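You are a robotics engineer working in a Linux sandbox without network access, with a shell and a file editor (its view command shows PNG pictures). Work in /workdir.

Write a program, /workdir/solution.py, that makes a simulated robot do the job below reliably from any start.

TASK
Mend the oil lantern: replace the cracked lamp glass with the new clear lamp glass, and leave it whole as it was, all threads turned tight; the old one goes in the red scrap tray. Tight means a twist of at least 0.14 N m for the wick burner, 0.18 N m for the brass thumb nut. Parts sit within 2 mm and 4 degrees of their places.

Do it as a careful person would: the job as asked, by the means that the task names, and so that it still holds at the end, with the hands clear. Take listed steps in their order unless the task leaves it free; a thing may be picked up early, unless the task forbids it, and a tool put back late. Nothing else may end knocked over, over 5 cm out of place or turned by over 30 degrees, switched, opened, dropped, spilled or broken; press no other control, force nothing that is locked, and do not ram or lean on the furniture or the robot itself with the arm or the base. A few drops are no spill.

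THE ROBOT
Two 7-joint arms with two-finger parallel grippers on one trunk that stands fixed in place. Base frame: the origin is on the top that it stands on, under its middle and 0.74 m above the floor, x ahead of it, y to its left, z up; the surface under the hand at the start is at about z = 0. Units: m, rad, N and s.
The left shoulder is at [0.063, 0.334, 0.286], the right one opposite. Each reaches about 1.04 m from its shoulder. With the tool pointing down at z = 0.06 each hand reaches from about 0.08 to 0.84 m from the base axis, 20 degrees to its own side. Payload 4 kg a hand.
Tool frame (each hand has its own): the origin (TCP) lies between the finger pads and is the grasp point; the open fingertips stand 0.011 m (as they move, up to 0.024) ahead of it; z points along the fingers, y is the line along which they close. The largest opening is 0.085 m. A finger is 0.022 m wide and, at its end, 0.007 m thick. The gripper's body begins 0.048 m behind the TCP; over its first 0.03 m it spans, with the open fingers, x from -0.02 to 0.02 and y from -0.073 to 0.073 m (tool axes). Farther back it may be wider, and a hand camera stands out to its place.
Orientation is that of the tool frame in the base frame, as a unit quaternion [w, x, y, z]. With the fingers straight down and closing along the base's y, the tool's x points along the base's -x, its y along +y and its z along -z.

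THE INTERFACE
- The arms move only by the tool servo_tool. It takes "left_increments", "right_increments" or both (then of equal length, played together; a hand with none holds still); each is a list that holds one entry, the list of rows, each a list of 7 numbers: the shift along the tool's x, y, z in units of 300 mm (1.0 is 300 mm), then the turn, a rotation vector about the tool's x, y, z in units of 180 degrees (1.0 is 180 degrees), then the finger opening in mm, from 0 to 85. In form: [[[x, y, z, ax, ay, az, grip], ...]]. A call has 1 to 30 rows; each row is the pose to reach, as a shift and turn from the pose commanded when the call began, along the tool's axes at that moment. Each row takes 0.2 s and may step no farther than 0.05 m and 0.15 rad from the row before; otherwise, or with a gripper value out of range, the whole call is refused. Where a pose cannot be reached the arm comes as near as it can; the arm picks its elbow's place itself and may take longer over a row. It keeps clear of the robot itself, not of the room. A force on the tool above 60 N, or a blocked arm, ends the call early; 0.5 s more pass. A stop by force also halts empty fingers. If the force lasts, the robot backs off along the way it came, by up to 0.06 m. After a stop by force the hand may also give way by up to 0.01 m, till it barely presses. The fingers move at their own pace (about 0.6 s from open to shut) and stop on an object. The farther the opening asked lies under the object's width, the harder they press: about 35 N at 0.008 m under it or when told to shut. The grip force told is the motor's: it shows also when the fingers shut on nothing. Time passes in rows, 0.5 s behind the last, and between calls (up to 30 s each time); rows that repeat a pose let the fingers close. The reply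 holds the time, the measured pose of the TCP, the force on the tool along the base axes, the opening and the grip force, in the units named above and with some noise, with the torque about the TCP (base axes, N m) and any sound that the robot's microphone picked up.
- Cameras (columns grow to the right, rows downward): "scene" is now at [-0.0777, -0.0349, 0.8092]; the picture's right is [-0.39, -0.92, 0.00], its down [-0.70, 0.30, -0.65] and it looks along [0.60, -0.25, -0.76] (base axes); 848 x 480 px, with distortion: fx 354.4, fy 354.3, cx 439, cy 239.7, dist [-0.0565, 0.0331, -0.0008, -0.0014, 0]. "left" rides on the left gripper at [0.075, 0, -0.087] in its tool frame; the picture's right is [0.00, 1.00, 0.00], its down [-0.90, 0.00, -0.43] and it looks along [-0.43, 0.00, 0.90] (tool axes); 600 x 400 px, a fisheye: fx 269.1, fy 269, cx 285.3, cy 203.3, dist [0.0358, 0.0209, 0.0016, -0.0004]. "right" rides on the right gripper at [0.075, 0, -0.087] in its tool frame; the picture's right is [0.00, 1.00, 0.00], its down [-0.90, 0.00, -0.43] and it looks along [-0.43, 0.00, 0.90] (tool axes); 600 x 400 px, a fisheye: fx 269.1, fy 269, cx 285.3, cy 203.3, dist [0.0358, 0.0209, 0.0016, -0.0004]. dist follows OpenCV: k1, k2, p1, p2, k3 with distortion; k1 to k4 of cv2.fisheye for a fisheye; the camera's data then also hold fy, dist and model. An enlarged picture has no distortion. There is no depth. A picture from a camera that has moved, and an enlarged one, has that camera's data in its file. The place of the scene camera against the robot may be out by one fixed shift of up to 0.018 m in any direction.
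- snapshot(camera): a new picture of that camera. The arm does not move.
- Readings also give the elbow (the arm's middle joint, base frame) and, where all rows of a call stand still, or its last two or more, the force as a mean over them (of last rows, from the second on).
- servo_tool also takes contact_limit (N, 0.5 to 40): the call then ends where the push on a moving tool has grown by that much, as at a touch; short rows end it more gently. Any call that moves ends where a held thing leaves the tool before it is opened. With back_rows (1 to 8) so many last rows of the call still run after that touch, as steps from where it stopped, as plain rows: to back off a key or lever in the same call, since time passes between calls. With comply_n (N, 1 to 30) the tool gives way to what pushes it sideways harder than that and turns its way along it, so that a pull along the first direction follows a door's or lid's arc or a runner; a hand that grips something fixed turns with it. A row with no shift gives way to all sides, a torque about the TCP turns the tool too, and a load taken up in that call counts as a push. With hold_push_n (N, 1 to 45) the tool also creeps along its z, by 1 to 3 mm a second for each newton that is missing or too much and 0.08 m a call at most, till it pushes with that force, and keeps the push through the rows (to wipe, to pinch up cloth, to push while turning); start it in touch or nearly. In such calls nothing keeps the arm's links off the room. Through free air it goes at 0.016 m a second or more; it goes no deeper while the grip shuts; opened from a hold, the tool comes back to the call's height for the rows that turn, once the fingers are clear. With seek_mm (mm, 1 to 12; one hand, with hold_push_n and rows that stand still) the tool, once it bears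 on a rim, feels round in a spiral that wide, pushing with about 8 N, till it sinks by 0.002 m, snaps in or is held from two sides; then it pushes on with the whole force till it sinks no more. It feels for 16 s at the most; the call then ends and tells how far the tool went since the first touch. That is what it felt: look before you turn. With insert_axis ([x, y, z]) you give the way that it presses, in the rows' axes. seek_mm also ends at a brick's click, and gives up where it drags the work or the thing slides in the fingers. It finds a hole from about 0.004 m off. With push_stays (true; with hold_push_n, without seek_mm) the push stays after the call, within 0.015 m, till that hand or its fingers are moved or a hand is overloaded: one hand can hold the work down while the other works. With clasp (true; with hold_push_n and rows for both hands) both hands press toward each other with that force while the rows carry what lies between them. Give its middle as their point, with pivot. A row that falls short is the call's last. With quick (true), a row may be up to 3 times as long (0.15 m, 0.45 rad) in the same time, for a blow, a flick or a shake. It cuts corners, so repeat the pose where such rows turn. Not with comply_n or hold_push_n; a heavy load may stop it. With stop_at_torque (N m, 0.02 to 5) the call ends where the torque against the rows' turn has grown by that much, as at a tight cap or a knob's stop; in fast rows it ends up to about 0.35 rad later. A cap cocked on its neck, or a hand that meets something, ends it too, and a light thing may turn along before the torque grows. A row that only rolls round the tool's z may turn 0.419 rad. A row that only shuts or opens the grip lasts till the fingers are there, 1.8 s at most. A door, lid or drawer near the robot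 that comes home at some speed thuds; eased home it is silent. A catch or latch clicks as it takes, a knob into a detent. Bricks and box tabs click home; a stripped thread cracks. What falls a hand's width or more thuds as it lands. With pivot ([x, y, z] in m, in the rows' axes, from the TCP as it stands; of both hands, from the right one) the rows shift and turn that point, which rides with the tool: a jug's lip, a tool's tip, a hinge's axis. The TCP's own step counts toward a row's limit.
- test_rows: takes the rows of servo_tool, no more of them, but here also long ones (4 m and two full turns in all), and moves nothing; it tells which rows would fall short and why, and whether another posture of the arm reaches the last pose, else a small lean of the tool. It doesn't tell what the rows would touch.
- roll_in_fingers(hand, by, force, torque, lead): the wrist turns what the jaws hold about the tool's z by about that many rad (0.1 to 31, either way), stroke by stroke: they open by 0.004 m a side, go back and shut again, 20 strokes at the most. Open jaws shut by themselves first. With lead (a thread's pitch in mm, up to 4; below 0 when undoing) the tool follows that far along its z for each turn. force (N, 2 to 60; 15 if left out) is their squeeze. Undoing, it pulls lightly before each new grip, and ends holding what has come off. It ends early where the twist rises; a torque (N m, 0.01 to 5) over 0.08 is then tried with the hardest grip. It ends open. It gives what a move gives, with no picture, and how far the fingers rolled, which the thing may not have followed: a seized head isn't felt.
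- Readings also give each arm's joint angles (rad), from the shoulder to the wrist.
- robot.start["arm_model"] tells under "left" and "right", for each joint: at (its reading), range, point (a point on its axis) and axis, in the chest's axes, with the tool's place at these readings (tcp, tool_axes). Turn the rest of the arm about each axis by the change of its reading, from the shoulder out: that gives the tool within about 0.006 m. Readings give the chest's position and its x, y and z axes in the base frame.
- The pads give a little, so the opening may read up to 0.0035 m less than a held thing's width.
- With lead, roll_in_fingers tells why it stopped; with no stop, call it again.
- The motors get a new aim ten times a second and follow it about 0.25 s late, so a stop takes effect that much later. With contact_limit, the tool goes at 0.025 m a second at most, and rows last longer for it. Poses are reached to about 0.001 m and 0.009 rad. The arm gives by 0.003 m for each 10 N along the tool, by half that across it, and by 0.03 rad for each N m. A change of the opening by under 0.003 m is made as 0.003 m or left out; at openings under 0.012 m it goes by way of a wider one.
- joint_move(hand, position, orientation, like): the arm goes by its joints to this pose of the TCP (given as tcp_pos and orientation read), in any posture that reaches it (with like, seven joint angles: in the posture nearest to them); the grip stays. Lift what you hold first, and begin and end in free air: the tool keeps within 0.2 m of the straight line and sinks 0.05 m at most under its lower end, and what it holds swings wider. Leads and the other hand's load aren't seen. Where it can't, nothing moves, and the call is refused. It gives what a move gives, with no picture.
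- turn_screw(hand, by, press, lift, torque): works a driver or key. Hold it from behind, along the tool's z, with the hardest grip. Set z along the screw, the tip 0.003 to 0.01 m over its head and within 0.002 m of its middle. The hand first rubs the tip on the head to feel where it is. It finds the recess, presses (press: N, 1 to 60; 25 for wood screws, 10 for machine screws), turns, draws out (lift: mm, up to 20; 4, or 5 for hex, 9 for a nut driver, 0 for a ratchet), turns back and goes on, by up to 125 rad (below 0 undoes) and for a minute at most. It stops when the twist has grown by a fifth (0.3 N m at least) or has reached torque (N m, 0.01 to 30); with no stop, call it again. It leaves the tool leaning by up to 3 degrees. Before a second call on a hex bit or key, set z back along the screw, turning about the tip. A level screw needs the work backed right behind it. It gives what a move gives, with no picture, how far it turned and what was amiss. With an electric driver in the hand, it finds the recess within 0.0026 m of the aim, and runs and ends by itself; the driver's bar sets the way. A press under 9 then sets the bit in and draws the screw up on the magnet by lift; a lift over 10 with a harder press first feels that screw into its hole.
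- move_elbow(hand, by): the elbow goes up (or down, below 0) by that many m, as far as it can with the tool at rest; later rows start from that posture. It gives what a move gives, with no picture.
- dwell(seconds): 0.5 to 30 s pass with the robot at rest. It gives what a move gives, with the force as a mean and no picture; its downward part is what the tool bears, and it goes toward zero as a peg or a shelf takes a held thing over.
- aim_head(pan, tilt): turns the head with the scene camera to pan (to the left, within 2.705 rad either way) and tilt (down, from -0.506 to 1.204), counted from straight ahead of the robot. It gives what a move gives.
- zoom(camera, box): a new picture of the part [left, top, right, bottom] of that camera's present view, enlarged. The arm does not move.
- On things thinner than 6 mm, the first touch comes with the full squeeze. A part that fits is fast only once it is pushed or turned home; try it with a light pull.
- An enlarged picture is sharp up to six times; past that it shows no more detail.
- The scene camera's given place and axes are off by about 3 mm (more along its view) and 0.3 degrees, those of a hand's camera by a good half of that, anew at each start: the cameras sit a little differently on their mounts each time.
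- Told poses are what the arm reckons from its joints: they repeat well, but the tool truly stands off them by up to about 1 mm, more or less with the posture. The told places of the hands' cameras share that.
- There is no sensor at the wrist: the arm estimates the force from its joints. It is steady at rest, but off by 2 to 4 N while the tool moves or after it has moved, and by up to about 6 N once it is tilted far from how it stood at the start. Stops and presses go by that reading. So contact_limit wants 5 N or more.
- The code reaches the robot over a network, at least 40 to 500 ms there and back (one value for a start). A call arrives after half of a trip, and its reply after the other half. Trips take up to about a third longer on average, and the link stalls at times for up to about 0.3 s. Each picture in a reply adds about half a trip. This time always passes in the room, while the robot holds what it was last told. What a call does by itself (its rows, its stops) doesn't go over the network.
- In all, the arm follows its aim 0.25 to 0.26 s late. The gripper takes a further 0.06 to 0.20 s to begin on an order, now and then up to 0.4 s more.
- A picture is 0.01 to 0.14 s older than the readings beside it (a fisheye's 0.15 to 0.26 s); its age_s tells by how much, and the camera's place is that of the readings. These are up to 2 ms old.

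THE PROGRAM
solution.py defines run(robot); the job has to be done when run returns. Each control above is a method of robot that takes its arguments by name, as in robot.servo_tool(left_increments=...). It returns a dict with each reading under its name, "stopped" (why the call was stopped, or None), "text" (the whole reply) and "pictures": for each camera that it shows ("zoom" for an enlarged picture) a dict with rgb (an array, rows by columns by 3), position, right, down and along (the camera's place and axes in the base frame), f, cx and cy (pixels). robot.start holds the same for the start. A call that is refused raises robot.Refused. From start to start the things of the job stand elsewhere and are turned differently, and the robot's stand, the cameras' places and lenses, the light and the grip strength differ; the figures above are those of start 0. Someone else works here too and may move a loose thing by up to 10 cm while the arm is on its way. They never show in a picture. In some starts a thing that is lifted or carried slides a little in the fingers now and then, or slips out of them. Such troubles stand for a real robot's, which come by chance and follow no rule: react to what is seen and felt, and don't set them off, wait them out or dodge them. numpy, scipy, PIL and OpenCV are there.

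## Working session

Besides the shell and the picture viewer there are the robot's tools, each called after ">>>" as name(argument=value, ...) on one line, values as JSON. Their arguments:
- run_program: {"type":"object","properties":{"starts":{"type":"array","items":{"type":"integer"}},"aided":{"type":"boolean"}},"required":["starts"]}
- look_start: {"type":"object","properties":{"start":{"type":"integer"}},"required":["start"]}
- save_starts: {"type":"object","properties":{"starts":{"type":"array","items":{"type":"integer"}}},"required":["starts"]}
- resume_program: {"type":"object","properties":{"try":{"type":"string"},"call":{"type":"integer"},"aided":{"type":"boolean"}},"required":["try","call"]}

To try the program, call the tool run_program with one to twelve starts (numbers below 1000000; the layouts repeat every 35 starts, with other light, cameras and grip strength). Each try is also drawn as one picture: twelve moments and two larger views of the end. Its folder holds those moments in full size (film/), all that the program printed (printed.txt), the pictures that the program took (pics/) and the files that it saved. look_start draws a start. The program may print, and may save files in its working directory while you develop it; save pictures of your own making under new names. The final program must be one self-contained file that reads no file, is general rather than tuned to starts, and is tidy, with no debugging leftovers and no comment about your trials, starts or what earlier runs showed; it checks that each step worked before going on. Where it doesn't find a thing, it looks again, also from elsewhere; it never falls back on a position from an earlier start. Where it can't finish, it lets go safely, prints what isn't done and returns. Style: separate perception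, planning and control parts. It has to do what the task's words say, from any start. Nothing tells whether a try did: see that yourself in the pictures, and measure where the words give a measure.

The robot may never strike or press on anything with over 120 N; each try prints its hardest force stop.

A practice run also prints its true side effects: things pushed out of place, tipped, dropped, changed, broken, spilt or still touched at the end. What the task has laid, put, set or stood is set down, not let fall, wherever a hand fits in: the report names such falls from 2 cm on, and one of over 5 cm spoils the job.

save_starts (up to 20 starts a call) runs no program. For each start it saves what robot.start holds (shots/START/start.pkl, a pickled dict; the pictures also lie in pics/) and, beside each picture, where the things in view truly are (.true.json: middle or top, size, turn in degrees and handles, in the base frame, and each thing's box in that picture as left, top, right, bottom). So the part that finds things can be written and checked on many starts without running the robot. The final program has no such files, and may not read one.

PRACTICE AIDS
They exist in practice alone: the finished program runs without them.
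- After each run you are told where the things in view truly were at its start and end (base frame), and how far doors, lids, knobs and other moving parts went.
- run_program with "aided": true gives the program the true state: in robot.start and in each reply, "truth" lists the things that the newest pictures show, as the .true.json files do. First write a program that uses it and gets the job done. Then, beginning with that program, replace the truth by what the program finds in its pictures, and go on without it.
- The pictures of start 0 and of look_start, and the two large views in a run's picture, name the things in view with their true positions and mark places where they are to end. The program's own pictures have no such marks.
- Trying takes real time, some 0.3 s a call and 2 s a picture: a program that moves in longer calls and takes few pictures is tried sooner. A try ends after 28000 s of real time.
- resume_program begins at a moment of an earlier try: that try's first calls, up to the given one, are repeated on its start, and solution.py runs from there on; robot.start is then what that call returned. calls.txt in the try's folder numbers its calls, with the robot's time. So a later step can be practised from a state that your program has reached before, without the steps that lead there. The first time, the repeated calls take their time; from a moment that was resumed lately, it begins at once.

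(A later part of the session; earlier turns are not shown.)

```bash
cd /workdir && sed -n 1,420p src/d_control.py
```

```text
# ======================================================================================
# Control
# ======================================================================================

class Mishap(Exception):
    """A step did not go as planned."""


class Hand:
    """One arm with its gripper. Moves are reckoned from the pose last commanded, the aim."""

    def __init__(self, robot, side, readings):
        self.robot, self.side, self.readings = robot, side, readings
        self.aim, self.gape = self.pose, WIDE_OPEN

    def read(self, name):
        return self.readings[f"{self.side}_{name}"]

    @property
    def pose(self):
        w, x, y, z = self.read("orientation")
        return Pose(self.read("tcp_pos"), Rotation.from_quat([x, y, z, w]).as_matrix())

    @property
    def yaw(self):
        return tool_angles(self.aim)[0]

    def grips(self, grip):
        return self.read("grip_force") > 6 and 0.009 < self.read("opening") < grip.width + 0.004

    def call(self, tool, **arguments):
        reply = getattr(self.robot, tool)(**arguments)
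        self.readings.update(reply)
        return reply

    def rows(self, steps):
        """Pairs of pose and opening, as servo_tool takes them."""
        moves = [(self.aim.inverse() @ pose, gape) for pose, gape in steps]
        rows = [[*(move.p / 0.3), *(Rotation.from_matrix(move.R).as_rotvec() / np.pi), 1000 * gape]
                for move, gape in moves]
        return {f"{self.side}_increments": [np.array(rows, float).tolist()]}

    def play(self, steps, **options):
        """Go through the steps; returns why the arm was stopped, or None."""
        for first in range(0, len(steps), 30):
            chunk = steps[first:first + 30]
            stopped = self.call("servo_tool", **self.rows(chunk), **options)["stopped"]
            self.aim, self.gape = chunk[-1]
            if stopped or "hold_push_n" in options or np.linalg.norm(self.pose.p - self.aim.p) > 0.006:
                self.aim = self.pose
            if stopped:
                return stopped
        return None

    def go(self, steps):
        """Go through steps in which nothing should stop the arm."""
        if stopped := self.play(steps):
            raise Mishap(f"the {self.side} arm was stopped: {stopped}")

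    def line(self, goal, gape=None, step=0.04):
        return [(pose, self.gape if gape is None else gape) for pose in straight_way(self.aim, goal, step, 7.5)]

    def roll(self, degrees, gape, rise=0.0, pace=23.5):
        """Steps that only roll the hand, to a higher yaw for degrees above zero."""
        count = int(abs(degrees) / pace) + 1
        return [(Pose(self.aim.p + share * rise * UP, self.aim.R @ turn("z", -share * degrees)), gape)
                for share in np.arange(1, count + 1) / count]

    def move(self, goal, gape=None, step=0.04, within=0.006):
        """Move through free air and come to rest that near to the goal."""
        steps = self.line(goal, gape, step)
        self.go(steps + steps[-1:])
        self.settle(goal, within)

    def settle(self, goal, within):
        for _ in range(4):
            error = self.pose.p - self.aim.p
            if np.linalg.norm(self.pose.p - goal.p) < within:
                return
            self.aim = self.aim.shifted(error * (1.0 if np.linalg.norm(error) > 0.002 else 0.6))
            steps = self.line(goal)
            self.go(steps + steps[-1:])
        if np.linalg.norm(self.pose.p - goal.p) > max(within, 0.003):
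            raise Mishap(f"the {self.side} hand can't get there")

    def feel(self, way, limit=7, step=0.005):
        """Move slowly by that way; returns whether something stopped the hand."""
        return bool(self.play(self.line(self.aim.shifted(way), step=step), contact_limit=limit))

    def rise_to(self, height, gape=None):
        if self.aim.p[2] < height - 0.001:
            self.move(self.aim.at_height(height), gape)

    def fingers(self, gape):
        self.play([(self.aim, gape)])

    def can_reach(self, *goals):
        """Whether the hand could go to the poses, one after the other."""
        way = [pose for start, goal in zip((self.aim, *goals), goals) for pose in straight_way(start, goal, 0.2, 22.5)]
        reply = self.call("test_rows", **self.rows([(pose, self.gape) for pose in way]))
        return "every row is in reach" in reply["text"]

    def swing(self, goal, posture):
        """Go by the joints into the arm's working posture."""
        x, y, z, w = Rotation.from_matrix(goal.R).as_quat()
        reply = self.call("joint_move", hand=self.side, position=goal.p.tolist(), orientation=[w, x, y, z],
                          like=posture)
        self.aim = self.pose
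        if stopped := reply["stopped"]:
            raise Mishap(f"the {self.side} arm was stopped: {stopped}")


class Eye:
    """The camera on a hand."""

    def __init__(self, hand, other, scene):
        self.hand, self.other, self.scene = hand, other, scene
        self.lens = View(hand.readings["pictures"][hand.side])
        self.on_tool = hand.pose.inverse() @ self.lens.told
        self.mount = np.zeros(6)

    def view(self, picture, load=True):
        """The picture with the hands left out, and with load also what they hold."""
        tool, part = self.hand.pose, self.scene.held
        fingers = placed(finger_shape(self.hand.read("opening")), tool)
        if self.other.pose.p[2] < tool.p[2] - 0.08:
            fingers += placed(finger_shape(self.other.read("opening")), self.other.pose)
        if part and load:
            fingers += placed(part.shape, tool @ part.pose)
        return View(picture, tool, fingers).remount(self.mount)

    def wide(self):
        return self.view(self.hand.call("snapshot", camera=self.hand.side)["pictures"][self.hand.side])

    def close(self, point, radius, load=True):
        """An enlarged picture of what lies within the radius around the point."""
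        self.lens.camera = self.hand.pose @ self.on_tool
        half = np.clip(radius * self.lens.pixels_per_metre(point), 50, min(self.lens.size) // 2 - 1)
        middle = np.clip(self.lens.project(point), half, np.array(self.lens.size) - half)
        box = [int(edge) for edge in (*(middle - half), *(middle + half))]
        return self.view(self.hand.call("zoom", camera=self.hand.side, box=box)["pictures"]["zoom"], load)


WIDE_OPEN = 0.085
LEFT_REST = tool_pose((0.56, 0.24, 0.32), 275, STEADY_PITCH)
LEFT_POSTURE = [-0.2, 0.55, 0.0, 1.55, -1.0, 1.4, -1.05]
RIGHT_POSTURE = [0.15, 0.4, 0.1, 1.1, 0.0, 1.6, 0.7]
NUT_TWIST, BURNER_TWIST = 0.18, 0.14  # N m that count as tight
TWIST_MARGIN = 0.045                  # N m, for the doubt in the arm's readings
MOST_STEPS, MOST_SETBACKS = 80, 8


class Mender:
    """Carries out the steps, and keeps the scene up to date."""

    def __init__(self, robot):
        readings = dict(robot.start)
        self.robot, self.scene = robot, Scene()
        self.left, self.right = Hand(robot, "left", readings), Hand(robot, "right", readings)
        self.eye = Eye(self.right, self.left, self.scene)
        pictures = readings["pictures"]
        self.first_views = [View(pictures["scene"]), self.eye.view(pictures["right"]),
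                            Eye(self.left, self.right, self.scene).view(pictures["left"])]
        self.calibrated = False
        self.setbacks = 0  # mishaps since the last step that went through

    # ---- looking

    def get_ready(self):
        """Bring both arms into their working postures, find the lantern and calibrate the camera on it."""
        lantern, right = self.scene.lantern, self.right
        places = likely_places(self.first_views, lantern.shape, lantern.material, 3)
        self.left.fingers(0)
        self.left.rise_to(LEFT_REST.p[2])
        self.left.swing(LEFT_REST, LEFT_POSTURE)
        right.rise_to(OVERVIEW_HEIGHT)
        for place in places + SEARCH_PLACES:
            overview = tool_pose(place + 0.03 * heading(225) + OVERVIEW_HEIGHT * UP, 225)
            right.swing(overview, RIGHT_POSTURE)
            right.move(overview, WIDE_OPEN)
            view = self.eye.wide()
            candidates = likely_places([view], lantern.shape, lantern.material, 3)
            fit = best_first(search(view, self.scene, lantern, near) for near in candidates)[0]
            if fit.score > GOOD_MATCH:
                lantern.pose = upright(fit.pose.p, yaw_near(fit.pose.yaw, 180, 135))
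                return self.calibrate()
        raise Mishap("the lantern was not found")

    def calibrate(self):
        lantern = self.scene.lantern
        views = [self.lantern_view(yaw) for yaw in (305, 215, 125)]
        fit = fit_outline(views, lantern.shape, lantern.material, lantern.pose, ON_TABLE, 0.015, calibrate=True)
        if fit.score < 0.8:
            raise Mishap("the lantern was not seen clearly")
        lantern.pose, self.eye.mount, self.calibrated = fit.pose, fit.mount, True

    def lantern_view(self, yaw):
        centre, held = self.scene.lantern.pose.p, self.scene.held
        self.travel(tool_pose(centre + 0.035 * heading(yaw) + 0.27 * UP, yaw), None if held else WIDE_OPEN)
        return self.eye.close(centre + 0.11 * UP, 0.085)

    def measure_lantern(self, yaw):
        lantern = self.scene.lantern
        fit = refit(self.lantern_view(yaw), lantern)
        if fit.score < GOOD_MATCH:
            raise Mishap("the lantern is not as it was")
        lantern.pose = fit.pose

    def survey(self):
        """Look over the table from above, from one place after another, until all that is loose is found."""
        scene, lantern = self.scene, self.scene.lantern
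        missing, views = scene.loose, []
        for choices in choose_viewpoints(scene):
            if not (viewpoint := next((pose for pose in choices if self.right.can_reach(pose)), None)):
                continue
            self.travel(viewpoint)
            views.append(self.eye.wide())
            found = locate(views[-1], self.eye.close, scene, missing)
            for thing, pose in found.items():
                thing.pose = upright(pose.p, yaw_near(pose.yaw, 180, lantern.pose.yaw)) if thing is lantern else pose
            if scene.old_glass.state == "loose" and scene.tray in found and tray_is_filled(views[-1], scene.tray):
                scene.old_glass.state, scene.old_glass.pose = "scrapped", upright(scene.tray.pose.p)
            missing = [thing for thing in missing if thing.state == "loose" and thing not in found]
            if not missing:
                break
        else:
            raise Mishap(f"the {missing[0].name} was not found")
        if not scene.held:
            scene.table, scene.tall = map_table(views[0], scene.solids())

    def glance(self):
        """Make sure, as far as it can be seen from here, that nothing has been moved."""
        known = [thing for thing in self.scene.loose if thing.pose]
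        for thing, pose in locate(self.eye.wide(), self.eye.close, self.scene, known).items():
            if apart(pose.place(thing.height / 2 * UP), thing.middle) > 0.012:
                thing.pose = thing.pose if thing is self.scene.lantern else pose
                raise Mishap(f"the {thing.name} has been moved")

    def inspect(self, part):
        """See how the held part sits in the fingers."""
        self.check_grip()
        view = self.eye.close(self.right.pose.place(part.middle), 0.6 * (part.height + part.radius) + 0.015, load=False)
        part.pose = pose_in_fingers(view.without(self.scene.solids()), part)

    def check_grip(self):
        part = self.scene.held
        if part and not self.right.grips(part.grip):
            raise Mishap(f"the {part.name} is not in the fingers")

    # ---- moving and gripping

    def travel(self, goal, gape=None):
        """Take the right hand over everything to a place above the pose."""
        right, above = self.right, pose_above(self.scene, goal)
        if right.aim.p[2] < travel_height(self.scene) - 0.001:
            right.move(pose_above(self.scene, right.aim))
        right.move(above, gape, 0.025 if self.scene.held else 0.04)
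        self.check_grip()

    def carry(self, part, goal):
        """Take the held part to a place above the pose; a glass, which breaks if it falls far, is kept low."""
        if part.body is not GLASS or not hangs_plumb(part):
            return self.travel(goal)
        right, way = self.right, low_way(self.scene, self.right.aim, goal)
        right.move(way[0], step=0.02)
        poses = [pose for start, end in zip(way, way[1:]) for pose in straight_way(start, end, 0.02, 7.5)]
        right.go([(pose, right.gape) for pose in poses])
        right.move(way[-1])
        self.check_grip()

    def first_in_reach(self, hand, poses, purpose):
        for pose in poses:
            if hand.can_reach(*([pose_above(self.scene, pose)] if hand is self.right else []), pose):
                return pose
        raise Mishap(f"there is no room to {purpose}")

    def steady(self):
        """Have the left hand press the tank to the table."""
        scene, left = self.scene, self.left
        if scene.steadied:
            return
        for _ in range(5):
            self.survey()
            scene.hold = self.first_in_reach(left, choose_holds(scene), "hold the tank")
            if not (blocking := parts_in_way(scene, scene.hold)):
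                return self.press_tank()
            self.pick_up(blocking[0])
            self.set_aside(blocking[0])
        raise Mishap("there is no room to hold the tank")

    def press_tank(self):
        left, hold = self.left, self.scene.hold
        back = -hold.R[:, 2] * FLAT
        self.scene.steadied = True
        left.move(hold.shifted(0.04 * back + 0.13 * UP))
        self.glance()
        left.move(hold.shifted(0.04 * back + 0.012 * UP), within=0.002)
        self.glance()
        left.move(hold.shifted(0.008 * UP), step=0.02, within=0.0015)
        if not left.feel(-0.016 * UP, step=0.004) or abs(left.pose.p[2] - hold.p[2]) > 0.004:
            raise Mishap("the left hand missed the tank")
        # A pressing arm yields forward; easing back by as much keeps it from shoving the tank.
        left.play([(left.aim.shifted(ease * back), 0) for ease in np.linspace(0, 0.0025, 5)],
                  hold_push_n=20, push_stays=True, insert_axis=(hold.R.T @ -UP).tolist())

    def let_go_of_tank(self):
        scene, left = self.scene, self.left
        if scene.steadied:
            left.play(left.line(left.aim.shifted(0.028 * UP), step=0.01))
            left.aim = left.pose
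            left.move(scene.hold.shifted(-0.04 * scene.hold.R[:, 2] * FLAT).at_height(left.aim.p[2] + 0.01))
            left.rise_to(scene.hold.p[2] + 0.13)
            left.move(LEFT_REST)
            scene.steadied = False

    def come_down(self, goal, gape, top):
        """Bring the open fingers down to the pose, feeling their way from the thing's top on."""
        above = pose_before(goal, max(top, goal.p[2]) + 0.026)
        self.right.move(above, gape, within=0.0008)
        if self.right.feel(goal.p - above.p, 8) and self.right.pose.p[2] > goal.p[2] + 0.004:
            raise Mishap("the fingers met something")

    def reach_to_seat(self, part, yaw):
        seat = self.scene.seat(part)
        goal = tool_pose(seat.p + part.grip.height * UP, yaw)
        self.travel(goal, part.grip.gape)
        self.come_down(goal, part.grip.gape, seat.p[2] + min(part.height, part.grip.height + 0.008))

    def grasp(self, part, pose):
        """Shut the fingers on a part that stands in that pose."""
        self.right.fingers(part.grip.squeeze)
        self.take_as_held(part, pose)
        self.check_grip()

    def take_as_held(self, part, pose):
        part.state, part.pose = "held", self.right.pose.inverse() @ pose
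        if part.body is GLASS and part.pose.tilt < 80:
            part.pose = part.pose @ END_OVER_END
        part.pose.p[1] = 0.0

    def release(self, part, state, pose=None):
        self.right.fingers(part.grip.gape)
        part.state, part.pose = state, pose
        self.right.move(self.right.aim.shifted(0.04 * UP), step=0.02)

    def set_down(self, part, goal, state):
        """Lower the held part until it rests, with the hand about in that pose, and let go of it."""
        right, (yaw, pitch) = self.right, tool_angles(goal)
        spot = goal.p - tool_for(part, np.zeros(3), yaw, pitch).p
        self.carry(part, goal)
        self.glance()
        right.move(goal.shifted(0.04 * UP), step=0.025)
        self.inspect(part)
        pitch = min(release_pitches(part), key=lambda other: abs(other - pitch))
        right.move(tool_for(part, spot + (LONGEST_SLIDE + 0.007) * UP, yaw, pitch), step=0.015)
        touched = right.feel(-(LONGEST_SLIDE + 0.022) * UP)
        self.check_grip()
        pose = right.pose @ part.pose
        if not touched or lowest(part, pose) > spot[2] + LONGEST_SLIDE:
            raise Mishap(f"the {part.name} did not come to rest")
        self.release(part, state, settled(part, pose).shifted(spot * UP))

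    def feel_lift(self, part):
        """Touch a part on the lantern with shut fingertips, to learn how high it stands over its seat."""
        right, rim = self.right, GLASS_RADIUS * heading(seat_yaw(self.scene)) * (part.body is GLASS)
        above = tool_pose((self.scene.seat(part).p + rim) * FLAT + (part.top + part.lift + 0.009) * UP, WRIST_MIDDLE)
        self.travel(above, 0)
        right.move(above)
        if not right.feel(-(part.lift + 0.015) * UP, step=0.003):
            part.state, part.pose = "loose", None
            raise Mishap(f"the {part.name} is not on the lantern")
        part.lift = right.pose.p[2] - part.top

    # ---- threads

    def turn_nut(self, nut, degrees):
        """Turn the nut between the fingers, following its thread."""
        right, rise = self.right, THREAD_PITCH * degrees / 360
        right.go([(right.aim, nut.grip.squeeze)] + right.roll(degrees, nut.grip.squeeze, rise))
        if not right.grips(nut.grip):
            self.lose(nut)
            raise Mishap("the thumb nut is not in the fingers")
        nut.lift = min(nut.lift + rise, THREAD_LENGTH)
        # Half a turn about a point beside the rod draws the hand aside by twice as much.
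        pull = (right.pose.p - self.scene.seat(nut).p) * FLAT
        self.scene.lantern.pose = self.scene.lantern.pose.shifted(0.4 * pull)

    def screw(self, nut, lift):
        """Move the nut, which the fingers stand around, that far up its thread, stroke by stroke."""
        right, gape = self.right, nut.grip.gape
        for degrees in strokes_for(lift):
            start = WRIST_MIDDLE - degrees / 2
            steps = [(right.aim, gape)] + right.roll(start - right.yaw, gape)
            right.go(steps + steps[-1:])
            right.settle(tool_pose(self.scene.seat(nut).p + nut.grip.height * UP, start), 0.001)
            self.turn_nut(nut, degrees)

    def twist(self, grip, degrees):
        """Tighten what stands between the open fingers by that much at most; returns the twist that it withstood."""
        right, moments = self.right, []
        right.fingers(grip.squeeze)
        if not right.grips(grip):
            raise Mishap("the fingers shut on nothing")
        right.play(right.roll(-degrees, grip.squeeze, pace=10), stop_at_torque=0.3)
        for _ in range(3):
            right.go(right.roll(-3, grip.squeeze))
            moments.append(right.read("moment")[2])
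        right.fingers(grip.gape)
        return np.median(moments) - right.read("moment")[2]

    # ---- the steps

    def unscrew(self, nut):
        scene, right = self.scene, self.right
        self.steady()
        self.measure_lantern(seat_yaw(scene))
        if nut.state == "fitted":
            self.feel_lift(nut)
```

```bash
cd /workdir && sed -n 420,670p src/d_control.py
```

```text
            self.feel_lift(nut)
            nut.top, nut.lift = nut.top + nut.lift, 0.0
        self.reach_to_seat(nut, WRIST_MIDDLE - WRIST_SWEEP / 2)
        nut.state = "askew"
        for _ in range(6):
            self.screw(nut, max(THREAD_LENGTH - nut.lift, 0) + 0.55 * THREAD_PITCH)
            before = right.aim
            self.take_as_held(nut, scene.seat(nut))
            caught = right.feel(0.013 * UP, 8)
            self.check_grip()
            if not caught:
                return
            nut.state = "askew"
            right.move(before)
        raise Mishap("the thumb nut does not come off")

    def take_off(self, part):
        """Lift the hood or a glass straight off the lantern."""
        yaw = seat_yaw(self.scene, part)
        if part.body is GLASS:
            self.let_go_of_tank()
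        self.measure_lantern(yaw)
        if part.state == "askew" and part.body is GLASS and self.setbacks > 1:
            part.state, part.pose = "loose", None
            raise Mishap(f"the {part.name} stands off its seat")
        self.reach_to_seat(part, yaw)
        self.grasp(part, self.scene.seat(part))
        if self.right.feel(0.02 * UP, 10):
            self.check_grip()
            part.state = "askew"
            raise Mishap(f"the {part.name} does not come free")

    def pick_up(self, part):
        """Take a part from the table."""
        scene, right = self.scene, self.right
        over = self.first_in_reach(right, choose_lookouts(scene, part), f"look at the {part.name}")
        self.travel(over, part.grip.gape)
        self.glance()
        right.move(over)
        view = self.eye.close(part.middle, part.radius + part.height / 4 + 0.02)
        fit = examine(view.without(scene.around(part)), scene, part, part.middle)
        part.pose = fit.pose if fit.score > min(GOOD_MATCH, part.sure) else None
        if not part.pose:
            raise Mishap(f"the {part.name} is not where it was")
        if part.has_fallen_over:
            self.let_go_of_tank()
            right.call("move_elbow", hand=right.side, by=0.2)
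        grips, tried = choose_grips(scene, part), max(self.setbacks - 1, 0)
        goal = self.first_in_reach(right, grips[tried:] + grips[:tried], f"grip the {part.name}")
        if np.linalg.norm(tool_angles(goal) - tool_angles(over)) > 25:
            self.travel(goal)
        self.come_down(goal, part.grip.gape, feeling_height(scene, part, goal))
        self.grasp(part, part.pose)
        right.move(right.aim.shifted(0.03 * UP), step=0.015)
        self.inspect(part)

    def set_aside(self, part):
        goal = self.first_in_reach(self.right, choose_spots(self.scene, part), f"set the {part.name} down")
        self.set_down(part, goal, "loose")

    def scrap(self, glass):
        scene = self.scene
        goal = self.first_in_reach(self.right, choose_tray_spots(scene, glass), "reach the tray")
        self.set_down(glass, goal, "scrapped")
        self.travel(tool_pose(scene.tray.pose.p + 0.06 * heading(self.right.yaw) + 0.3 * UP, self.right.yaw))
        if not tray_is_filled(self.eye.wide(), scene.tray):
            glass.state, glass.pose = "loose", None
            raise Mishap("the cracked glass is not in the tray")

    def tighten_burner(self, lantern):
        """Twist the burner in the narrow range of yaws that the rods and the left hand leave."""
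        self.steady()
        self.measure_lantern(seat_yaw(self.scene))
        yaw = yaw_near(lantern.pose.yaw - 37, 180, 98)
        goal = tool_pose(lantern.pose.p + (TANK_TOP + BURNER_GRIP.height) * UP, yaw)
        self.travel(goal, BURNER_GRIP.gape)
        self.come_down(goal, BURNER_GRIP.gape, ROD_TOP)
        for _ in range(40):
            self.scene.burner_tight = self.twist(BURNER_GRIP, 5) > BURNER_TWIST + TWIST_MARGIN
            self.right.move(goal)
            if self.scene.burner_tight:
                return self.right.move(goal.at_height(ROD_TOP + 0.03), step=0.02)
        raise Mishap("the wick burner does not get tight")

    def put_on(self, part):
        scene, right, is_nut = self.scene, self.right, part in self.scene.nuts
        if is_nut:
            self.steady()
        else:
            self.let_go_of_tank()
        self.measure_lantern(seat_yaw(scene, part))
        self.pick_up(part)
        if not hangs_plumb(part):
            return
        part.lift = THREAD_LENGTH * is_nut
        self.insert(part)
        if is_nut:
            part.state = "started"
            self.turn_nut(part, WRIST_MIDDLE - WRIST_SWEEP / 2 - right.yaw)
            self.screw(part, 0.6 * THREAD_PITCH - part.lift)
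        self.release(part, "started" if is_nut else "fitted")

    def insert(self, part):
        """Bring the held part to its seat; if it does not go on, look at it from higher up and try all around."""
        above = tool_for(part, self.scene.seat(part).p, seat_yaw(self.scene, part))
        self.carry(part, above)
        self.glance()
        self.inspect(part)
        if self.sinks_home(part, np.zeros(3)):
            return
        self.travel(above)
        self.inspect(part)
        if not any(self.sinks_home(part, offset) for offset in points_around(part.play)):
            raise Mishap(f"the {part.name} did not go on")

    def sinks_home(self, part, offset):
        """Lower the held part that far off its seat; it is lifted again unless it comes to rest at the right height."""
        scene, right, seat = self.scene, self.right, self.scene.seat(part).p + offset
        entry = seat * FLAT + ((BURNER_TOP if part.body is GLASS else ROD_TOP) + 0.007) * UP

        def is_home():
            return abs((right.pose @ part.pose).p[2] - seat[2]) < 0.003

        if not hangs_plumb(part):
            return False
        right.move(tool_for(part, entry, seat_yaw(scene, part)), within=0.0007)
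        right.feel(seat - entry - 0.006 * UP)
        self.check_grip()
        if not is_home():
            self.inspect(part)
        if is_home():
            return True
        right.move(tool_for(part, entry, right.yaw), step=0.02)
        return False

    def run_down(self, nut):
        """Bring the nut to just above the hood: screwed any farther alone, it would tip the hood."""
        self.steady()
        self.measure_lantern(seat_yaw(self.scene))
        for _ in range(4):
            self.feel_lift(nut)
            if 0 < nut.lift < 0.0009:
                nut.state = "run down"
                return
            self.reach_to_seat(nut, WRIST_MIDDLE)
            self.screw(nut, 0.00045 - nut.lift)
            self.release(nut, "started")
        nut.state = "askew"
        raise Mishap("the thumb nut does not run down")

    def tighten_nuts(self, _):
        """Tighten the nuts by turns, a little at a time, until one after the other holds."""
        scene, holding = self.scene, 0
        self.steady()
        self.measure_lantern(seat_yaw(scene))
        for nut in 10 * sorted(scene.nuts, key=lambda nut: -nut.lift):
            self.reach_to_seat(nut, WRIST_MIDDLE + 60)
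            holding = holding + 1 if self.twist(nut.grip, 120) > NUT_TWIST + TWIST_MARGIN else 0
            if holding == 4:
                break
        for nut in scene.nuts:
            self.feel_lift(nut)
        tight = holding == 4 and all(abs(nut.lift) < 0.0013 for nut in scene.nuts)
        for nut in scene.nuts:
            nut.state = "fitted" if tight else "started"
        if not tight:
            raise Mishap("the thumb nuts did not get tight evenly")

    def check(self, _):
        """With the hands clear, see that the lantern stands whole."""
        self.let_go_of_tank()
        self.measure_lantern(seat_yaw(self.scene))
        self.survey()
        self.scene.checked = True

    # ---- mishaps

    def lose(self, part):
        """Note that the part is gone from the fingers; over its seat, it may now sit on top of anything there."""
        over_seat = apart(self.right.pose.p, self.scene.seat(part).p) < 0.04
        part.state, part.pose, part.lift = ("dropped", None, 0.03) if over_seat else ("loose", None, 0.0)

    def get_clear(self):
        """Let go of all that is not carried, and draw both hands back."""
        scene, right = self.scene, self.right
        right.aim = right.pose
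        if scene.held and not right.grips(scene.held.grip):
            self.lose(scene.held)
        if not scene.held:
            right.fingers(min(right.read("opening") + 0.014, WIDE_OPEN))
        if right.aim.p[2] < 0.22:
            right.feel((0.22 - right.aim.p[2]) * UP, 15)
        self.let_go_of_tank()

    def recover(self):
        right = self.right
        self.get_clear()
        if right.read("elbow")[2] < LOWEST_ELBOW - 0.02:
            right.rise_to(0.3)
            right.swing(choose_viewpoints(self.scene)[0][0], RIGHT_POSTURE)
        for part in self.scene.parts:
            if part.state == "dropped":
                self.feel_lift(part)
                part.state = "askew"
        self.survey()

    def give_up(self):
        """Set down what is held, if need be right where it is, and leave the hands clear."""
        part = self.scene.held
        with suppress(Exception):
            self.get_clear()
            if self.scene.held:
                self.set_aside(part)
        with suppress(Mishap, self.robot.Refused):
            if self.scene.held:
                self.right.feel(-self.right.aim.p[2] * UP)
                self.release(part, "loose")
            self.right.rise_to(0.3)

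    def mend(self):
        for _ in range(MOST_STEPS):
            try:
                if not self.calibrated:
                    self.get_ready()
                elif self.setbacks:
                    self.recover()
                if not (step := next_step(self.scene)):
                    return print("Done: the lantern is mended, and the cracked glass is in the scrap tray.")
                self.do(*step)
                self.setbacks = 0
            except Exception as mishap:  # a refused call, or a picture that makes no sense, is a setback like any other
                print(f"Trouble: {mishap}")
                self.setbacks += 1
                if self.setbacks == MOST_SETBACKS:
                    break
        self.give_up()
        print("Not done: " + "; ".join(left_to_do(self.scene)) + ".")

    def do(self, action, thing):
        getattr(self, action.replace(" ", "_"))(thing)


def run(robot):
    Mender(robot).mend()
```

```bash
cd /workdir && cat src/b_perception.py; cat t32.py; cat dev/sub.py
```

```text
# ======================================================================================
# Perception
# ======================================================================================

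GOOD_MATCH = 0.65
EDGE_DOUBT = 0.0002
MOUNT_DOUBT = np.array([0.002, 0.002, 0.002, 0.003, 0.003, 0.003])
ON_TABLE = np.array([0.02, 0.02, 0, 0, 0, 0.3])  # the freedom of a thing that rests on the table
GLASS_WALL = 0.0025                              # where any edge will do, the inner one of a rim does too
GRID_STEP = 0.005                                # between the points of GRID, which lie in the table's plane
GRID = np.array([[(x, y, 0) for y in np.arange(-0.8, 0.5, GRID_STEP)] for x in np.arange(0, 1, GRID_STEP)])
NEIGHBOURHOOD = 0.003 * np.array([(x, y, 0) for x, y in product(range(-15, 16), repeat=2) if np.hypot(x, y) <= 15])
DIRECTIONS = np.array([turn("z", around) @ turn("y", down)[:, 0]
                       for around in range(0, 360, 30) for down in (-60, -10, 10, 60)])


class View:
    """A picture, its camera, and maps of how much each pixel looks like each material."""

    def __init__(self, picture, tool=None, fingers=()):
        self.picture, self.tool = picture, tool
        self.size = picture["rgb"].shape[1::-1]
        self.focal = np.array([picture["f"], picture.get("fy", picture["f"])])
        self.centre = np.array([picture["cx"], picture["cy"]])
        self.told = Pose(picture["position"], np.array([picture["right"], picture["down"], picture["along"]]).T)
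        self.camera = self.told
        self.fingers = fingers

    def remount(self, error):
        """Correct the camera's place by how it sits on the hand (six numbers, tool axes)."""
        self.camera = self.told.nudged(error, self.tool.R)
        return self

    def without(self, solids):
        """The same view with what these solids cover left out."""
        view = copy(self)
        view.hidden = self.hidden | self.cover(solids, 2)
        return view

    def project(self, points):
        local = (np.asarray(points) - self.camera.p) @ self.camera.R
        across, depth = local[..., :2], local[..., 2:]
        k = self.picture.get("dist")
        if self.picture.get("model") == "fisheye":
            radius = np.linalg.norm(across, axis=-1, keepdims=True) + 1e-12
            angle = np.arctan2(radius, depth)
            across = across / radius * angle * np.polyval([*k[::-1], 1], angle ** 2)
        else:
            across = across / np.maximum(depth, 1e-3)
            if k is not None:
                across = across * np.polyval([k[4], k[1], k[0], 1], np.sum(across ** 2, axis=-1, keepdims=True))
        return self.centre + self.focal * across

    def shows(self, pixels, border=0):
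        return np.all((pixels >= border) & (pixels <= np.array(self.size) - 1 - border), axis=-1)

    def pixels_per_metre(self, point):
        return self.focal[0] / np.linalg.norm(point - self.camera.p)

    def cover(self, solids, grow=0):
        """Mask of the pixels that the solids cover."""
        mask = np.zeros(self.size[::-1], np.uint8)
        for solid in solids:
            pixels = np.clip(self.project(solid), -2e4, 2e4)
            cv2.fillConvexPoly(mask, cv2.convexHull(np.round(pixels * 8).astype(np.int32)), 1, shift=3)
        return cv2.dilate(mask, disc(grow)) if grow else mask

    @cached_property
    def hidden(self):
        return self.cover(self.fingers, 2)

    @cached_property
    def tones(self):
        """Greenness, yellowness and brightness (logarithms), counted from the grey table's."""
        smooth = cv2.GaussianBlur(self.picture["rgb"].astype(np.float32), (0, 0), 1.0)
        red, green, blue = np.log(smooth + 4).transpose(2, 0, 1)
        tones = np.dstack([green - red, green - blue, green])
        grey = (np.abs(tones[..., 0] + 0.08) < 0.2) & (np.abs(tones[..., 1] - 0.15) < 0.25) & (green > 4.1)
        return tones - np.median(tones[grey] if grey.any() else tones.reshape(-1, 3), axis=0)

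    def material(self, name):
        green, yellow, bright = self.tones.transpose(2, 0, 1)
        if name == "brass":
            return ramp(yellow, 0.10, 0.50) * ramp(green, -0.95, -0.70)
        if name == "red":
            return ramp(-green, 0.25, 0.75) * ramp(-yellow, -0.45, -0.25)
        if name == "clear":
            return ramp(green, 0.0, 0.11) * ramp(bright, -0.9, -0.6)
        return ramp(green - bright, 0.2, 0.7)

    def layers(self, material):
        """The maps in which to look for edges. Smoky glass takes on the look of what is behind it: any edge will do."""
        return cv2.split(self.tones / np.float32(0.7)) if material == "smoky" else [self.material(material)]


def edge_strength(falls):
    """One measure from how steeply each layer falls outward; among several layers, a rise counts as well."""
    return falls[0] if len(falls) == 1 else np.linalg.norm(falls, axis=0)


def ramp(values, low, high):
    return np.clip((values - low) / (high - low), 0, 1)


def disc(radius):
    return cv2.getStructuringElement(cv2.MORPH_ELLIPSE, (2 * int(radius) + 1,) * 2)


def sample(image, pixels):
    """Interpolated values at a two-dimensional array of pixels."""
    return cv2.remap(image, pixels.astype(np.float32), None, cv2.INTER_LINEAR, borderMode=cv2.BORDER_REPLICATE)


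def outline(view, shape, pose, spacing=0.0015):
    """Points of the shape (own frame) on its outline, their outward normals in the picture, and which are in sight."""
    projected = [view.project(solid).astype(np.float32) for solid in placed(shape, pose)]
    corners = [cv2.convexHull(pixels, returnPoints=False)[:, 0] for pixels in projected]
    step = max(1.5, spacing * view.pixels_per_metre(pose.p))
    points, normals, in_sight = [], [], []
    for index, (solid, pixels, ring) in enumerate(zip(shape, projected, corners)):
        ring = np.r_[ring, ring[0]]
        sides = np.diff(pixels[ring], axis=0)
        lengths = np.linalg.norm(sides, axis=1) + 1e-9
        run = np.r_[0, np.cumsum(lengths)]
        at = np.arange(step / 2, run[-1], max(step, run[-1] / 400))
        side = np.searchsorted(run, at) - 1
        share = ((at - run[side]) / lengths[side])[:, None]
        point = solid[ring[side]] * (1 - share) + solid[ring[side + 1]] * share
        normal = sides[side][:, ::-1] * [1, -1] / lengths[side, None]
        beyond = view.project(pose.place(point)) + normal * step / 2
        column, row = np.clip(np.round(beyond), 0, np.array(view.size) - 1).astype(int).T
        keep = view.cover(placed(shape[:index] + shape[index + 1:], pose))[row, column] == 0
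        points.append(point[keep])
        normals.append(normal[keep])
        in_sight.append((view.shows(beyond, 3) & (view.hidden[row, column] == 0))[keep])
    return np.concatenate(points), np.concatenate(normals), np.concatenate(in_sight)


def find_edges(layers, pixels, normals, reach):
    """Where, along each normal, the material ends: the offset, and how clear that edge is."""
    width = 4
    offsets = np.arange(-int(reach) - width - 1, int(reach) + width + 2)
    profiles = [sample(layer, pixels[:, None] + offsets[None, :, None] * normals[:, None]) for layer in layers]
    taps = np.arange(-width, width + 1)
    kernel = -taps * np.exp(-0.5 * (taps / 2.0) ** 2)
    kernel /= kernel[:width].sum()
    fall = edge_strength([cv2.filter2D(profile, -1, kernel[None])[:, width:-width] for profile in profiles])
    offsets = offsets[width:-width]
    best = 1 + np.argmax((fall * (1 - 0.5 * (offsets / offsets[-1]) ** 2))[:, 1:-1], axis=1)
    before, peak, after = (fall[np.arange(len(best)), best + k] for k in (-1, 0, 1))
    fine = np.clip(0.5 * (before - after) / np.minimum(before - 2 * peak + after, -1e-6), -1, 1)
    return offsets[best] + fine, peak


class Fit:
    """A fitted pose, the share of its outline that is in sight, and the share of that which was seen."""

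    def __init__(self, pose=Pose(), match=0.0, in_sight=0.0, mount=None):
        self.pose, self.match, self.in_sight, self.mount = pose, match, in_sight, mount

    @property
    def score(self):
        return self.match * min(1.0, self.in_sight / 0.5)


def fit_outline(views, shape, material, guess, freedom, reach=0.008, axes=np.eye(3), calibrate=False):
    """Move a shape from the guess until its outline lies on the material's edges in all views.

    Freedom tells how far the guess may be off along and about the axes; zero holds it fixed.
    With calibrate, the place of the camera on the hand is fitted along with the pose.
    """
    doubt = np.r_[freedom, MOUNT_DOUBT * calibrate, EDGE_DOUBT]
    free = np.flatnonzero(doubt)
    layers = [view.layers(material) for view in views]

    def unpack(values):
        full = np.zeros(13)
        full[free] = values * doubt[free]
        if calibrate:
            for view in views:
                view.remount(full[6:12])
        return guess.nudged(full[:6], axes), full[6:12], full[12]

    def misses(values, edges):
        pose, _, swell = unpack(values)
        return np.concatenate([np.sum((view.project(pose.place(points)) - seen) * normals, axis=1) / zoom + swell
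                               for view, points, normals, seen, zoom in edges])

    values = np.zeros(len(free))
    for span in np.r_[np.geomspace(reach, 0.0015, 5), 0.0015]:
        pose = unpack(values)[0]
        edges, expected, whole = [], 0, 0
        for view, images in zip(views, layers):
            points, normals, in_sight = outline(view, shape, pose)
            points, normals, whole = points[in_sight], normals[in_sight], whole + len(points)
            if len(points):
                pixels = view.project(pose.place(points))
                zoom = view.focal[0] / np.linalg.norm(pose.place(points) - view.camera.p, axis=1)
                offset, strength = find_edges(images, pixels, normals, max(3, span * zoom.mean()))
                found, keep = pixels + offset[:, None] * normals, strength > 0.15
                edges.append((view, points[keep], normals[keep], found[keep], zoom[keep]))
                expected += len(points)
        if sum(len(edge[1]) for edge in edges) < 15:
            return Fit(guess, 0.0, expected / max(whole, 1))
        for _ in range(3):
            miss = misses(values, edges)
            slopes = np.array([misses(values + 0.01 * step, edges) - miss for step in np.eye(len(free))]) / 0.01
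            weights = 1 / (1 + (miss / (span / 4)) ** 2) / (3 * EDGE_DOUBT) ** 2
            values -= np.linalg.solve(slopes * weights @ slopes.T + np.eye(len(free)), slopes * weights @ miss + values)
    slack = max(GLASS_WALL if material == "smoky" else 0.0008, 1.2 / np.concatenate([edge[4] for edge in edges]).mean())
    pose, mount, _ = unpack(values)
    return Fit(pose, np.sum(np.abs(misses(values, edges)) < slack) / expected, expected / whole, mount)


def likely_places(views, shape, material, count, allowed=True):
    """The cells of GRID where the shape would best explain a lone patch of the material in the views."""
    places = GRID.reshape(-1, 3)
    corners = np.concatenate(shape)
    corners = corners[np.unique(np.argmax(corners @ DIRECTIONS.T, axis=0))]
    middle = corners.mean(axis=0)
    total, seen, struck = np.zeros(len(places)), np.zeros(len(places)), np.zeros(len(places), bool)
    looks = []
    for view in views:
        pixels = view.project(places + middle)
        likeness = view.material(material) * (1 - view.hidden)
        shown = view.shows(pixels) & (sample(view.hidden, pixels.reshape(-1, 2, 2)).ravel() == 0)
        struck |= shown & (sample(cv2.blur(likeness, (7, 7)), pixels.reshape(-1, 2, 2)).ravel() > 0.25)
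        looks.append((view, cv2.integral(likeness), shown))
    for view, sums, shown in looks:
        chosen = np.flatnonzero(shown & struck)
        pixels = view.project(places[chosen, None] + corners)
        low, high = pixels.min(axis=1), pixels.max(axis=1)
        inner, inner_area = box_sums(sums, low, high)
        outer, outer_area = box_sums(sums, low - 0.2 * (high - low), high + 0.2 * (high - low))
        total[chosen] += inner / (inner_area + 1) - 1.5 * (outer - inner) / (outer_area - inner_area + 1)
        seen[chosen] += 1
    score = total / (seen + 0.5) * np.ravel(allowed)
    found = []
    while len(found) < count and score.max() > 0.05:
        found.append(places[np.argmax(score)])
        score[np.linalg.norm(places - found[-1], axis=1) < 0.5 * np.ptp(corners[:, :2], axis=0).max()] = 0
    return found


def box_sums(sums, low, high):
    """The sum within each box of an integral image, and the box's area."""
    limit = np.array(sums.shape[::-1]) - 1
    (left, top), (right, bottom) = (np.clip(np.round(corner), 0, limit).astype(int).T for corner in (low, high))
    inside = sums[bottom, right] - sums[top, right] - sums[bottom, left] + sums[top, left]
    return inside, (right - left) * (bottom - top)


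def edge_maps(view, material, blur):
    """For each of 16 directions, how clearly an edge that faces that way lies within the blur of each pixel."""
    slopes = [np.gradient(cv2.GaussianBlur(layer, (0, 0), 1.2)) for layer in view.layers(material)]
    maps = []
    for across, down, _ in (heading(angle).astype(np.float32) for angle in np.arange(0, 360, 22.5)):
        facing = edge_strength([-across * dx - down * dy for dy, dx in slopes])
        aslant = np.abs(edge_strength([across * dy - down * dx for dy, dx in slopes]))
        near = cv2.dilate(ramp(facing - aslant, 0.005, 0.04), disc(blur))
        maps.append(np.pad(np.where(view.hidden, 0.4, cv2.blur(near, (3, 3))), 1, constant_values=0.3))
    return np.array(maps)


def ways_to_rest(thing):
    """Poses over the origin that come near to any in which the thing can rest."""
    for tilt in thing.tilts:
        yaws = range(0, 360, 15) if tilt % 180 else (0,) if thing.is_round else range(0, 180, 10)
        spins = range(60, 121, 15) if tilt and not thing.is_round else (0,)
        for yaw, spin in product(yaws, spins):
            yield upright(np.zeros(3), yaw) @ resting(thing.shape, tilt, spin)


def search(view, scene, thing, near):
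    """The best fit of the thing in the neighbourhood of a point, in any way that it can rest there."""
    maps = edge_maps(view, thing.material, max(1.0, 0.002 * view.pixels_per_metre(near)))
    places = near * FLAT + NEIGHBOURHOOD
    places[:, 2] = scene.floor(thing, places)
    guesses = []
    for rest in ways_to_rest(thing):
        points, normals, _ = outline(view, thing.shape, rest.shifted(places[len(places) // 2]), 0.004)
        if len(points):
            pixels = view.project(rest.place(points) + places[:, None])
            column, row = np.clip(pixels + 1.5, 0, np.add(view.size, 1)).astype(int).T
            scores = maps[np.round(bearing(normals.T) / 22.5).astype(int)[:, None] % 16, row, column].mean(axis=0)
            guesses.append(Fit(rest.shifted(places[scores.argmax()]), scores.max(), 1.0))
    return best_first(fit_outline([view], thing.shape, thing.material, guess.pose, ON_TABLE, 0.005)
                      for guess in best_first(guesses)[:6])[0]


def best_first(fits):
    return sorted(fits, key=lambda fit: -fit.score) or [Fit()]


def refit(view, thing):
    """The fit of the thing near to where it was."""
    return fit_outline([view], thing.shape, thing.material, thing.pose, ON_TABLE, 0.01) if thing.pose else Fit()


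def examine(view, scene, thing, near):
    """The best fit of the thing in a close view: as it was, or else in any way near that point."""
    fit = refit(view, thing)
    return fit if fit.score > max(0.9, thing.sure) else best_first([fit, search(view, scene, thing, near)])[0]


def locate(view, look_closer, scene, things):
    """Look for the things where they were, and else all over the table; returns the poses of those found.

    What seems to be the thing in a new place is fitted in an enlarged picture, which look_closer takes.
    """
    fits = {thing: refit(view.without(scene.around(thing)), thing) for thing in things}
    found = {thing: fit.pose for thing, fit in fits.items() if fit.score > max(GOOD_MATCH, thing.sure)}
    on_table = np.ones(GRID.shape[:2], bool) if scene.table is None else distance_to(scene.table) < 0.02
    for thing in things:
        if thing in found or (thing.pose and fits[thing].in_sight < 0.35):
            continue
        others = scene.around(thing, *things) + [solid for other, pose in found.items()
                                                 for solid in placed(other.shape, pose) if other is not scene.tray]
        places = likely_places([view.without(others)], thing.shape, thing.material, 5, on_table)
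        for place in places + [scene.lantern.pose.p] * (thing is scene.old_glass):  # on the tank it is no lone patch
            close = look_closer(place + thing.height / 2 * UP, thing.radius + thing.height / 2 + 0.03)
            fit = examine(close.without(others), scene, thing, place)
            middle = fit.pose.place(thing.height / 2 * UP)
            is_on_seat = thing is not scene.lantern and apart(middle, scene.lantern.pose.p) <= 0.008
            if fit.score > thing.sure and at_cells(on_table, middle) and not is_on_seat:
                found[thing] = fit.pose
                break
    return found


def pose_in_fingers(view, part):
    """How the held part sits in the tool frame: as before, unless it has clearly slid, turned or swung."""
    shape = placed(part.shape, part.pose)
    downs = np.linspace(0, LONGEST_SLIDE, 7)
    turns, spin = ((0,), 0.0) if part.is_round else ((0, -6, 6, -12, 12), 0.1)
    material = "dark" if part.material == "smoky" else part.material

    def best(starts, freedom):
        def fit_from(pose):
            return fit_outline([view], shape, material, pose, freedom, 0.003, view.tool.R)

        fits = [fit_from(view.tool @ start) for start in starts]
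        return fit_from(max(fits, key=lambda fit: fit.match * fit.in_sight).pose)

    slid = best([Pose(down * UP, turn("z", by)) for down in downs for by in turns], [0.0007, 0.0004, 0.004, 0, 0, spin])
    if slid.match < 0.85:
        swung = best([Pose(down * UP, turn("y", by)) for down in downs[::2] for by in (-24, -12, 0, 12, 24)],
                     [0.002, 0.0004, 0.004, 0, 0.1, spin])
        if swung.match > max(slid.match + 0.12, 0.8) and swung.in_sight > 0.3:
            return view.tool.inverse() @ swung.pose @ part.pose
    if slid.match < 0.5 or slid.in_sight < 0.2:
        return part.pose
    change = view.tool.inverse() @ slid.pose
    return Pose(change.p * UP * (abs(change.p[2]) > 0.0015), change.R) @ part.pose


def tray_is_filled(view, tray):
    """Whether something dark stands or lies on the tray's floor."""
    floor = view.cover([tray.pose.place(block((-0.058, 0.058), (-0.044, 0.044), (TRAY_FLOOR,)))]) > view.hidden
    red = (view.tones[..., 2] - view.tones[..., 0])[floor]
    return red.size > 100 and np.mean(red < np.percentile(red, 75) - 0.45) > 0.06


def map_table(view, known):
    """Two masks over GRID: table that is bare or bears a known solid, and unknown things that may be tall."""
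    things = view.cover(known, 7)
    beside = (view.cover(known, 22) > things) & (view.hidden == 0)
    tones = cv2.GaussianBlur(view.tones, (0, 0), 1.0)
    green, yellow, bright = (tones - np.median(tones[beside], axis=0)).transpose(2, 0, 1)
    shade = bright + 1.5 * yellow
    slope = np.hypot(cv2.Sobel(shade, -1, 1, 0), cv2.Sobel(shade, -1, 0, 1)) / 8
    plain = (np.abs(green) < 0.09) & (np.abs(yellow) < 0.08) & (shade > -0.8) & (shade < 0.4) & (slope < 0.03)
    plain = cv2.morphologyEx((plain & (view.hidden == 0)).astype(np.uint8), cv2.MORPH_OPEN, disc(3))
    labels = cv2.connectedComponents(plain, connectivity=4)[1]
    around = np.bincount(labels[beside], minlength=labels.max() + 1)
    around[0] = 0
    table = np.isin(labels, np.flatnonzero(around > 0.15 * around.sum())) | (things > 0)
    table = cv2.dilate(cv2.morphologyEx(table.astype(np.uint8), cv2.MORPH_CLOSE, disc(6)), disc(2))
    # Past the table's edge lies the plain floor; what stands on the table has colour or dark marks.
    marked = ((np.abs(green) > 0.15) | (np.abs(yellow) > 0.25) | (bright < -0.7)) & (table == 0) & (view.hidden == 0)
    marked = cv2.morphologyEx(marked.astype(np.uint8), cv2.MORPH_OPEN, disc(2))
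    pixels = view.project(GRID)
    shown = view.shows(pixels)
    table, marked, hidden = ((sample(mask, pixels) > 0) & shown for mask in (table, marked, view.hidden))
    return table, ~table & ((distance_to(marked) < 0.09) | hidden)


def at_cells(values, points):
    """What a map over GRID holds at the points."""
    cells = np.round((points - GRID[0, 0])[..., :2] / GRID_STEP).astype(int)
    return values[tuple(np.moveaxis(np.clip(cells, 0, np.array(values.shape) - 1), -1, 0))]


def distance_to(cells):
    """For each cell of GRID, how far it is to the nearest of the given cells."""
    return cv2.distanceTransform((~cells).astype(np.uint8), cv2.DIST_L2, 5) * GRID_STEP
exec(open('dev/pt.py').read())
import os
def measures(v,tray):
    floor = v.cover([tray.pose.place(block((-0.058, 0.058), (-0.044, 0.044), (TRAY_FLOOR,)))]) > v.hidden
    whole=v.cover([tray.pose.place(block((-0.058, 0.058), (-0.044, 0.044), (TRAY_FLOOR,)))]).sum()
    return v.tones[floor], floor.sum()/max(whole,1)
rows=[]
for f in sorted(glob.glob('runs/0[12][0-9]_*/v*.pkl')):
    if f[5:8]<'016' or os.path.getsize(f)>700000: continue
    p=pickle.load(open(f,'rb'))
    if p.get('model')!='fisheye' or p['tcp'][0][2]<0.28 or 'state' not in p: continue
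    try: v=loadv(f); t=tru(v,'scrap tray')
    except Exception as e: continue
    tray=v.scene.tray; tray.pose=upright(np.array(t['centre'])*FLAT,t['yaw'])
    g=[x for x in v.truth if 'cracked' in x['name'] and 'centre' in x]
    inside=bool(g) and apart(np.array(g[0]['centre']),tray.pose.p)<0.055 and g[0]['centre'][2]<0.06
    kind='empty' if not inside else ('stand' if g[0]['tilt']<20 or g[0]['tilt']>160 else 'lie')
    if not v.shows(v.project(np.concatenate(placed(tray.shape,tray.pose))),5).all(): continue
    tones,share=measures(v,tray)
    if share<0.5: continue
    px=v.project(np.concatenate(placed(tray.shape,tray.pose))); lo=np.maximum(px.min(0)-10,0).astype(int); hi=(px.max(0)+10).astype(int)
    rows.append(dict(f=f[5:-4],kind=kind,tones=tones,z=p['tcp'][0][2],d=apart(p['tcp'][0],tray.pose.p),im=cv2.resize(v.picture['rgb'][lo[1]:hi[1],lo[0]:hi[0],::-1],(130,110)),held=bool(v.scene.held)))
pickle.dump(rows,open('/tmp/tray.pkl','wb')); print(len(rows))
for k in ('empty','stand','lie'):
    s=sorted((round(float(np.mean((r:=x['tones'][:,2]-x['tones'][:,0])<np.percentile(r,75)-0.45)),2),x['f'],round(x['d'],2)) for x in rows if x['kind']==k)
    print(k,len(s),s[-5:] if k=='empty' else s[:6])
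def sub(p,*pairs):
    s=open(p).read()
    for a,b in pairs:
        if isinstance(a,tuple):
            i=s.index(a[0]); j=s.index(a[1],i); s=s[:i]+b+s[j:]
        else:
            assert s.count(a)==1,(s.count(a),a); s=s.replace(a,b)
    open(p,'w').write(s)
```

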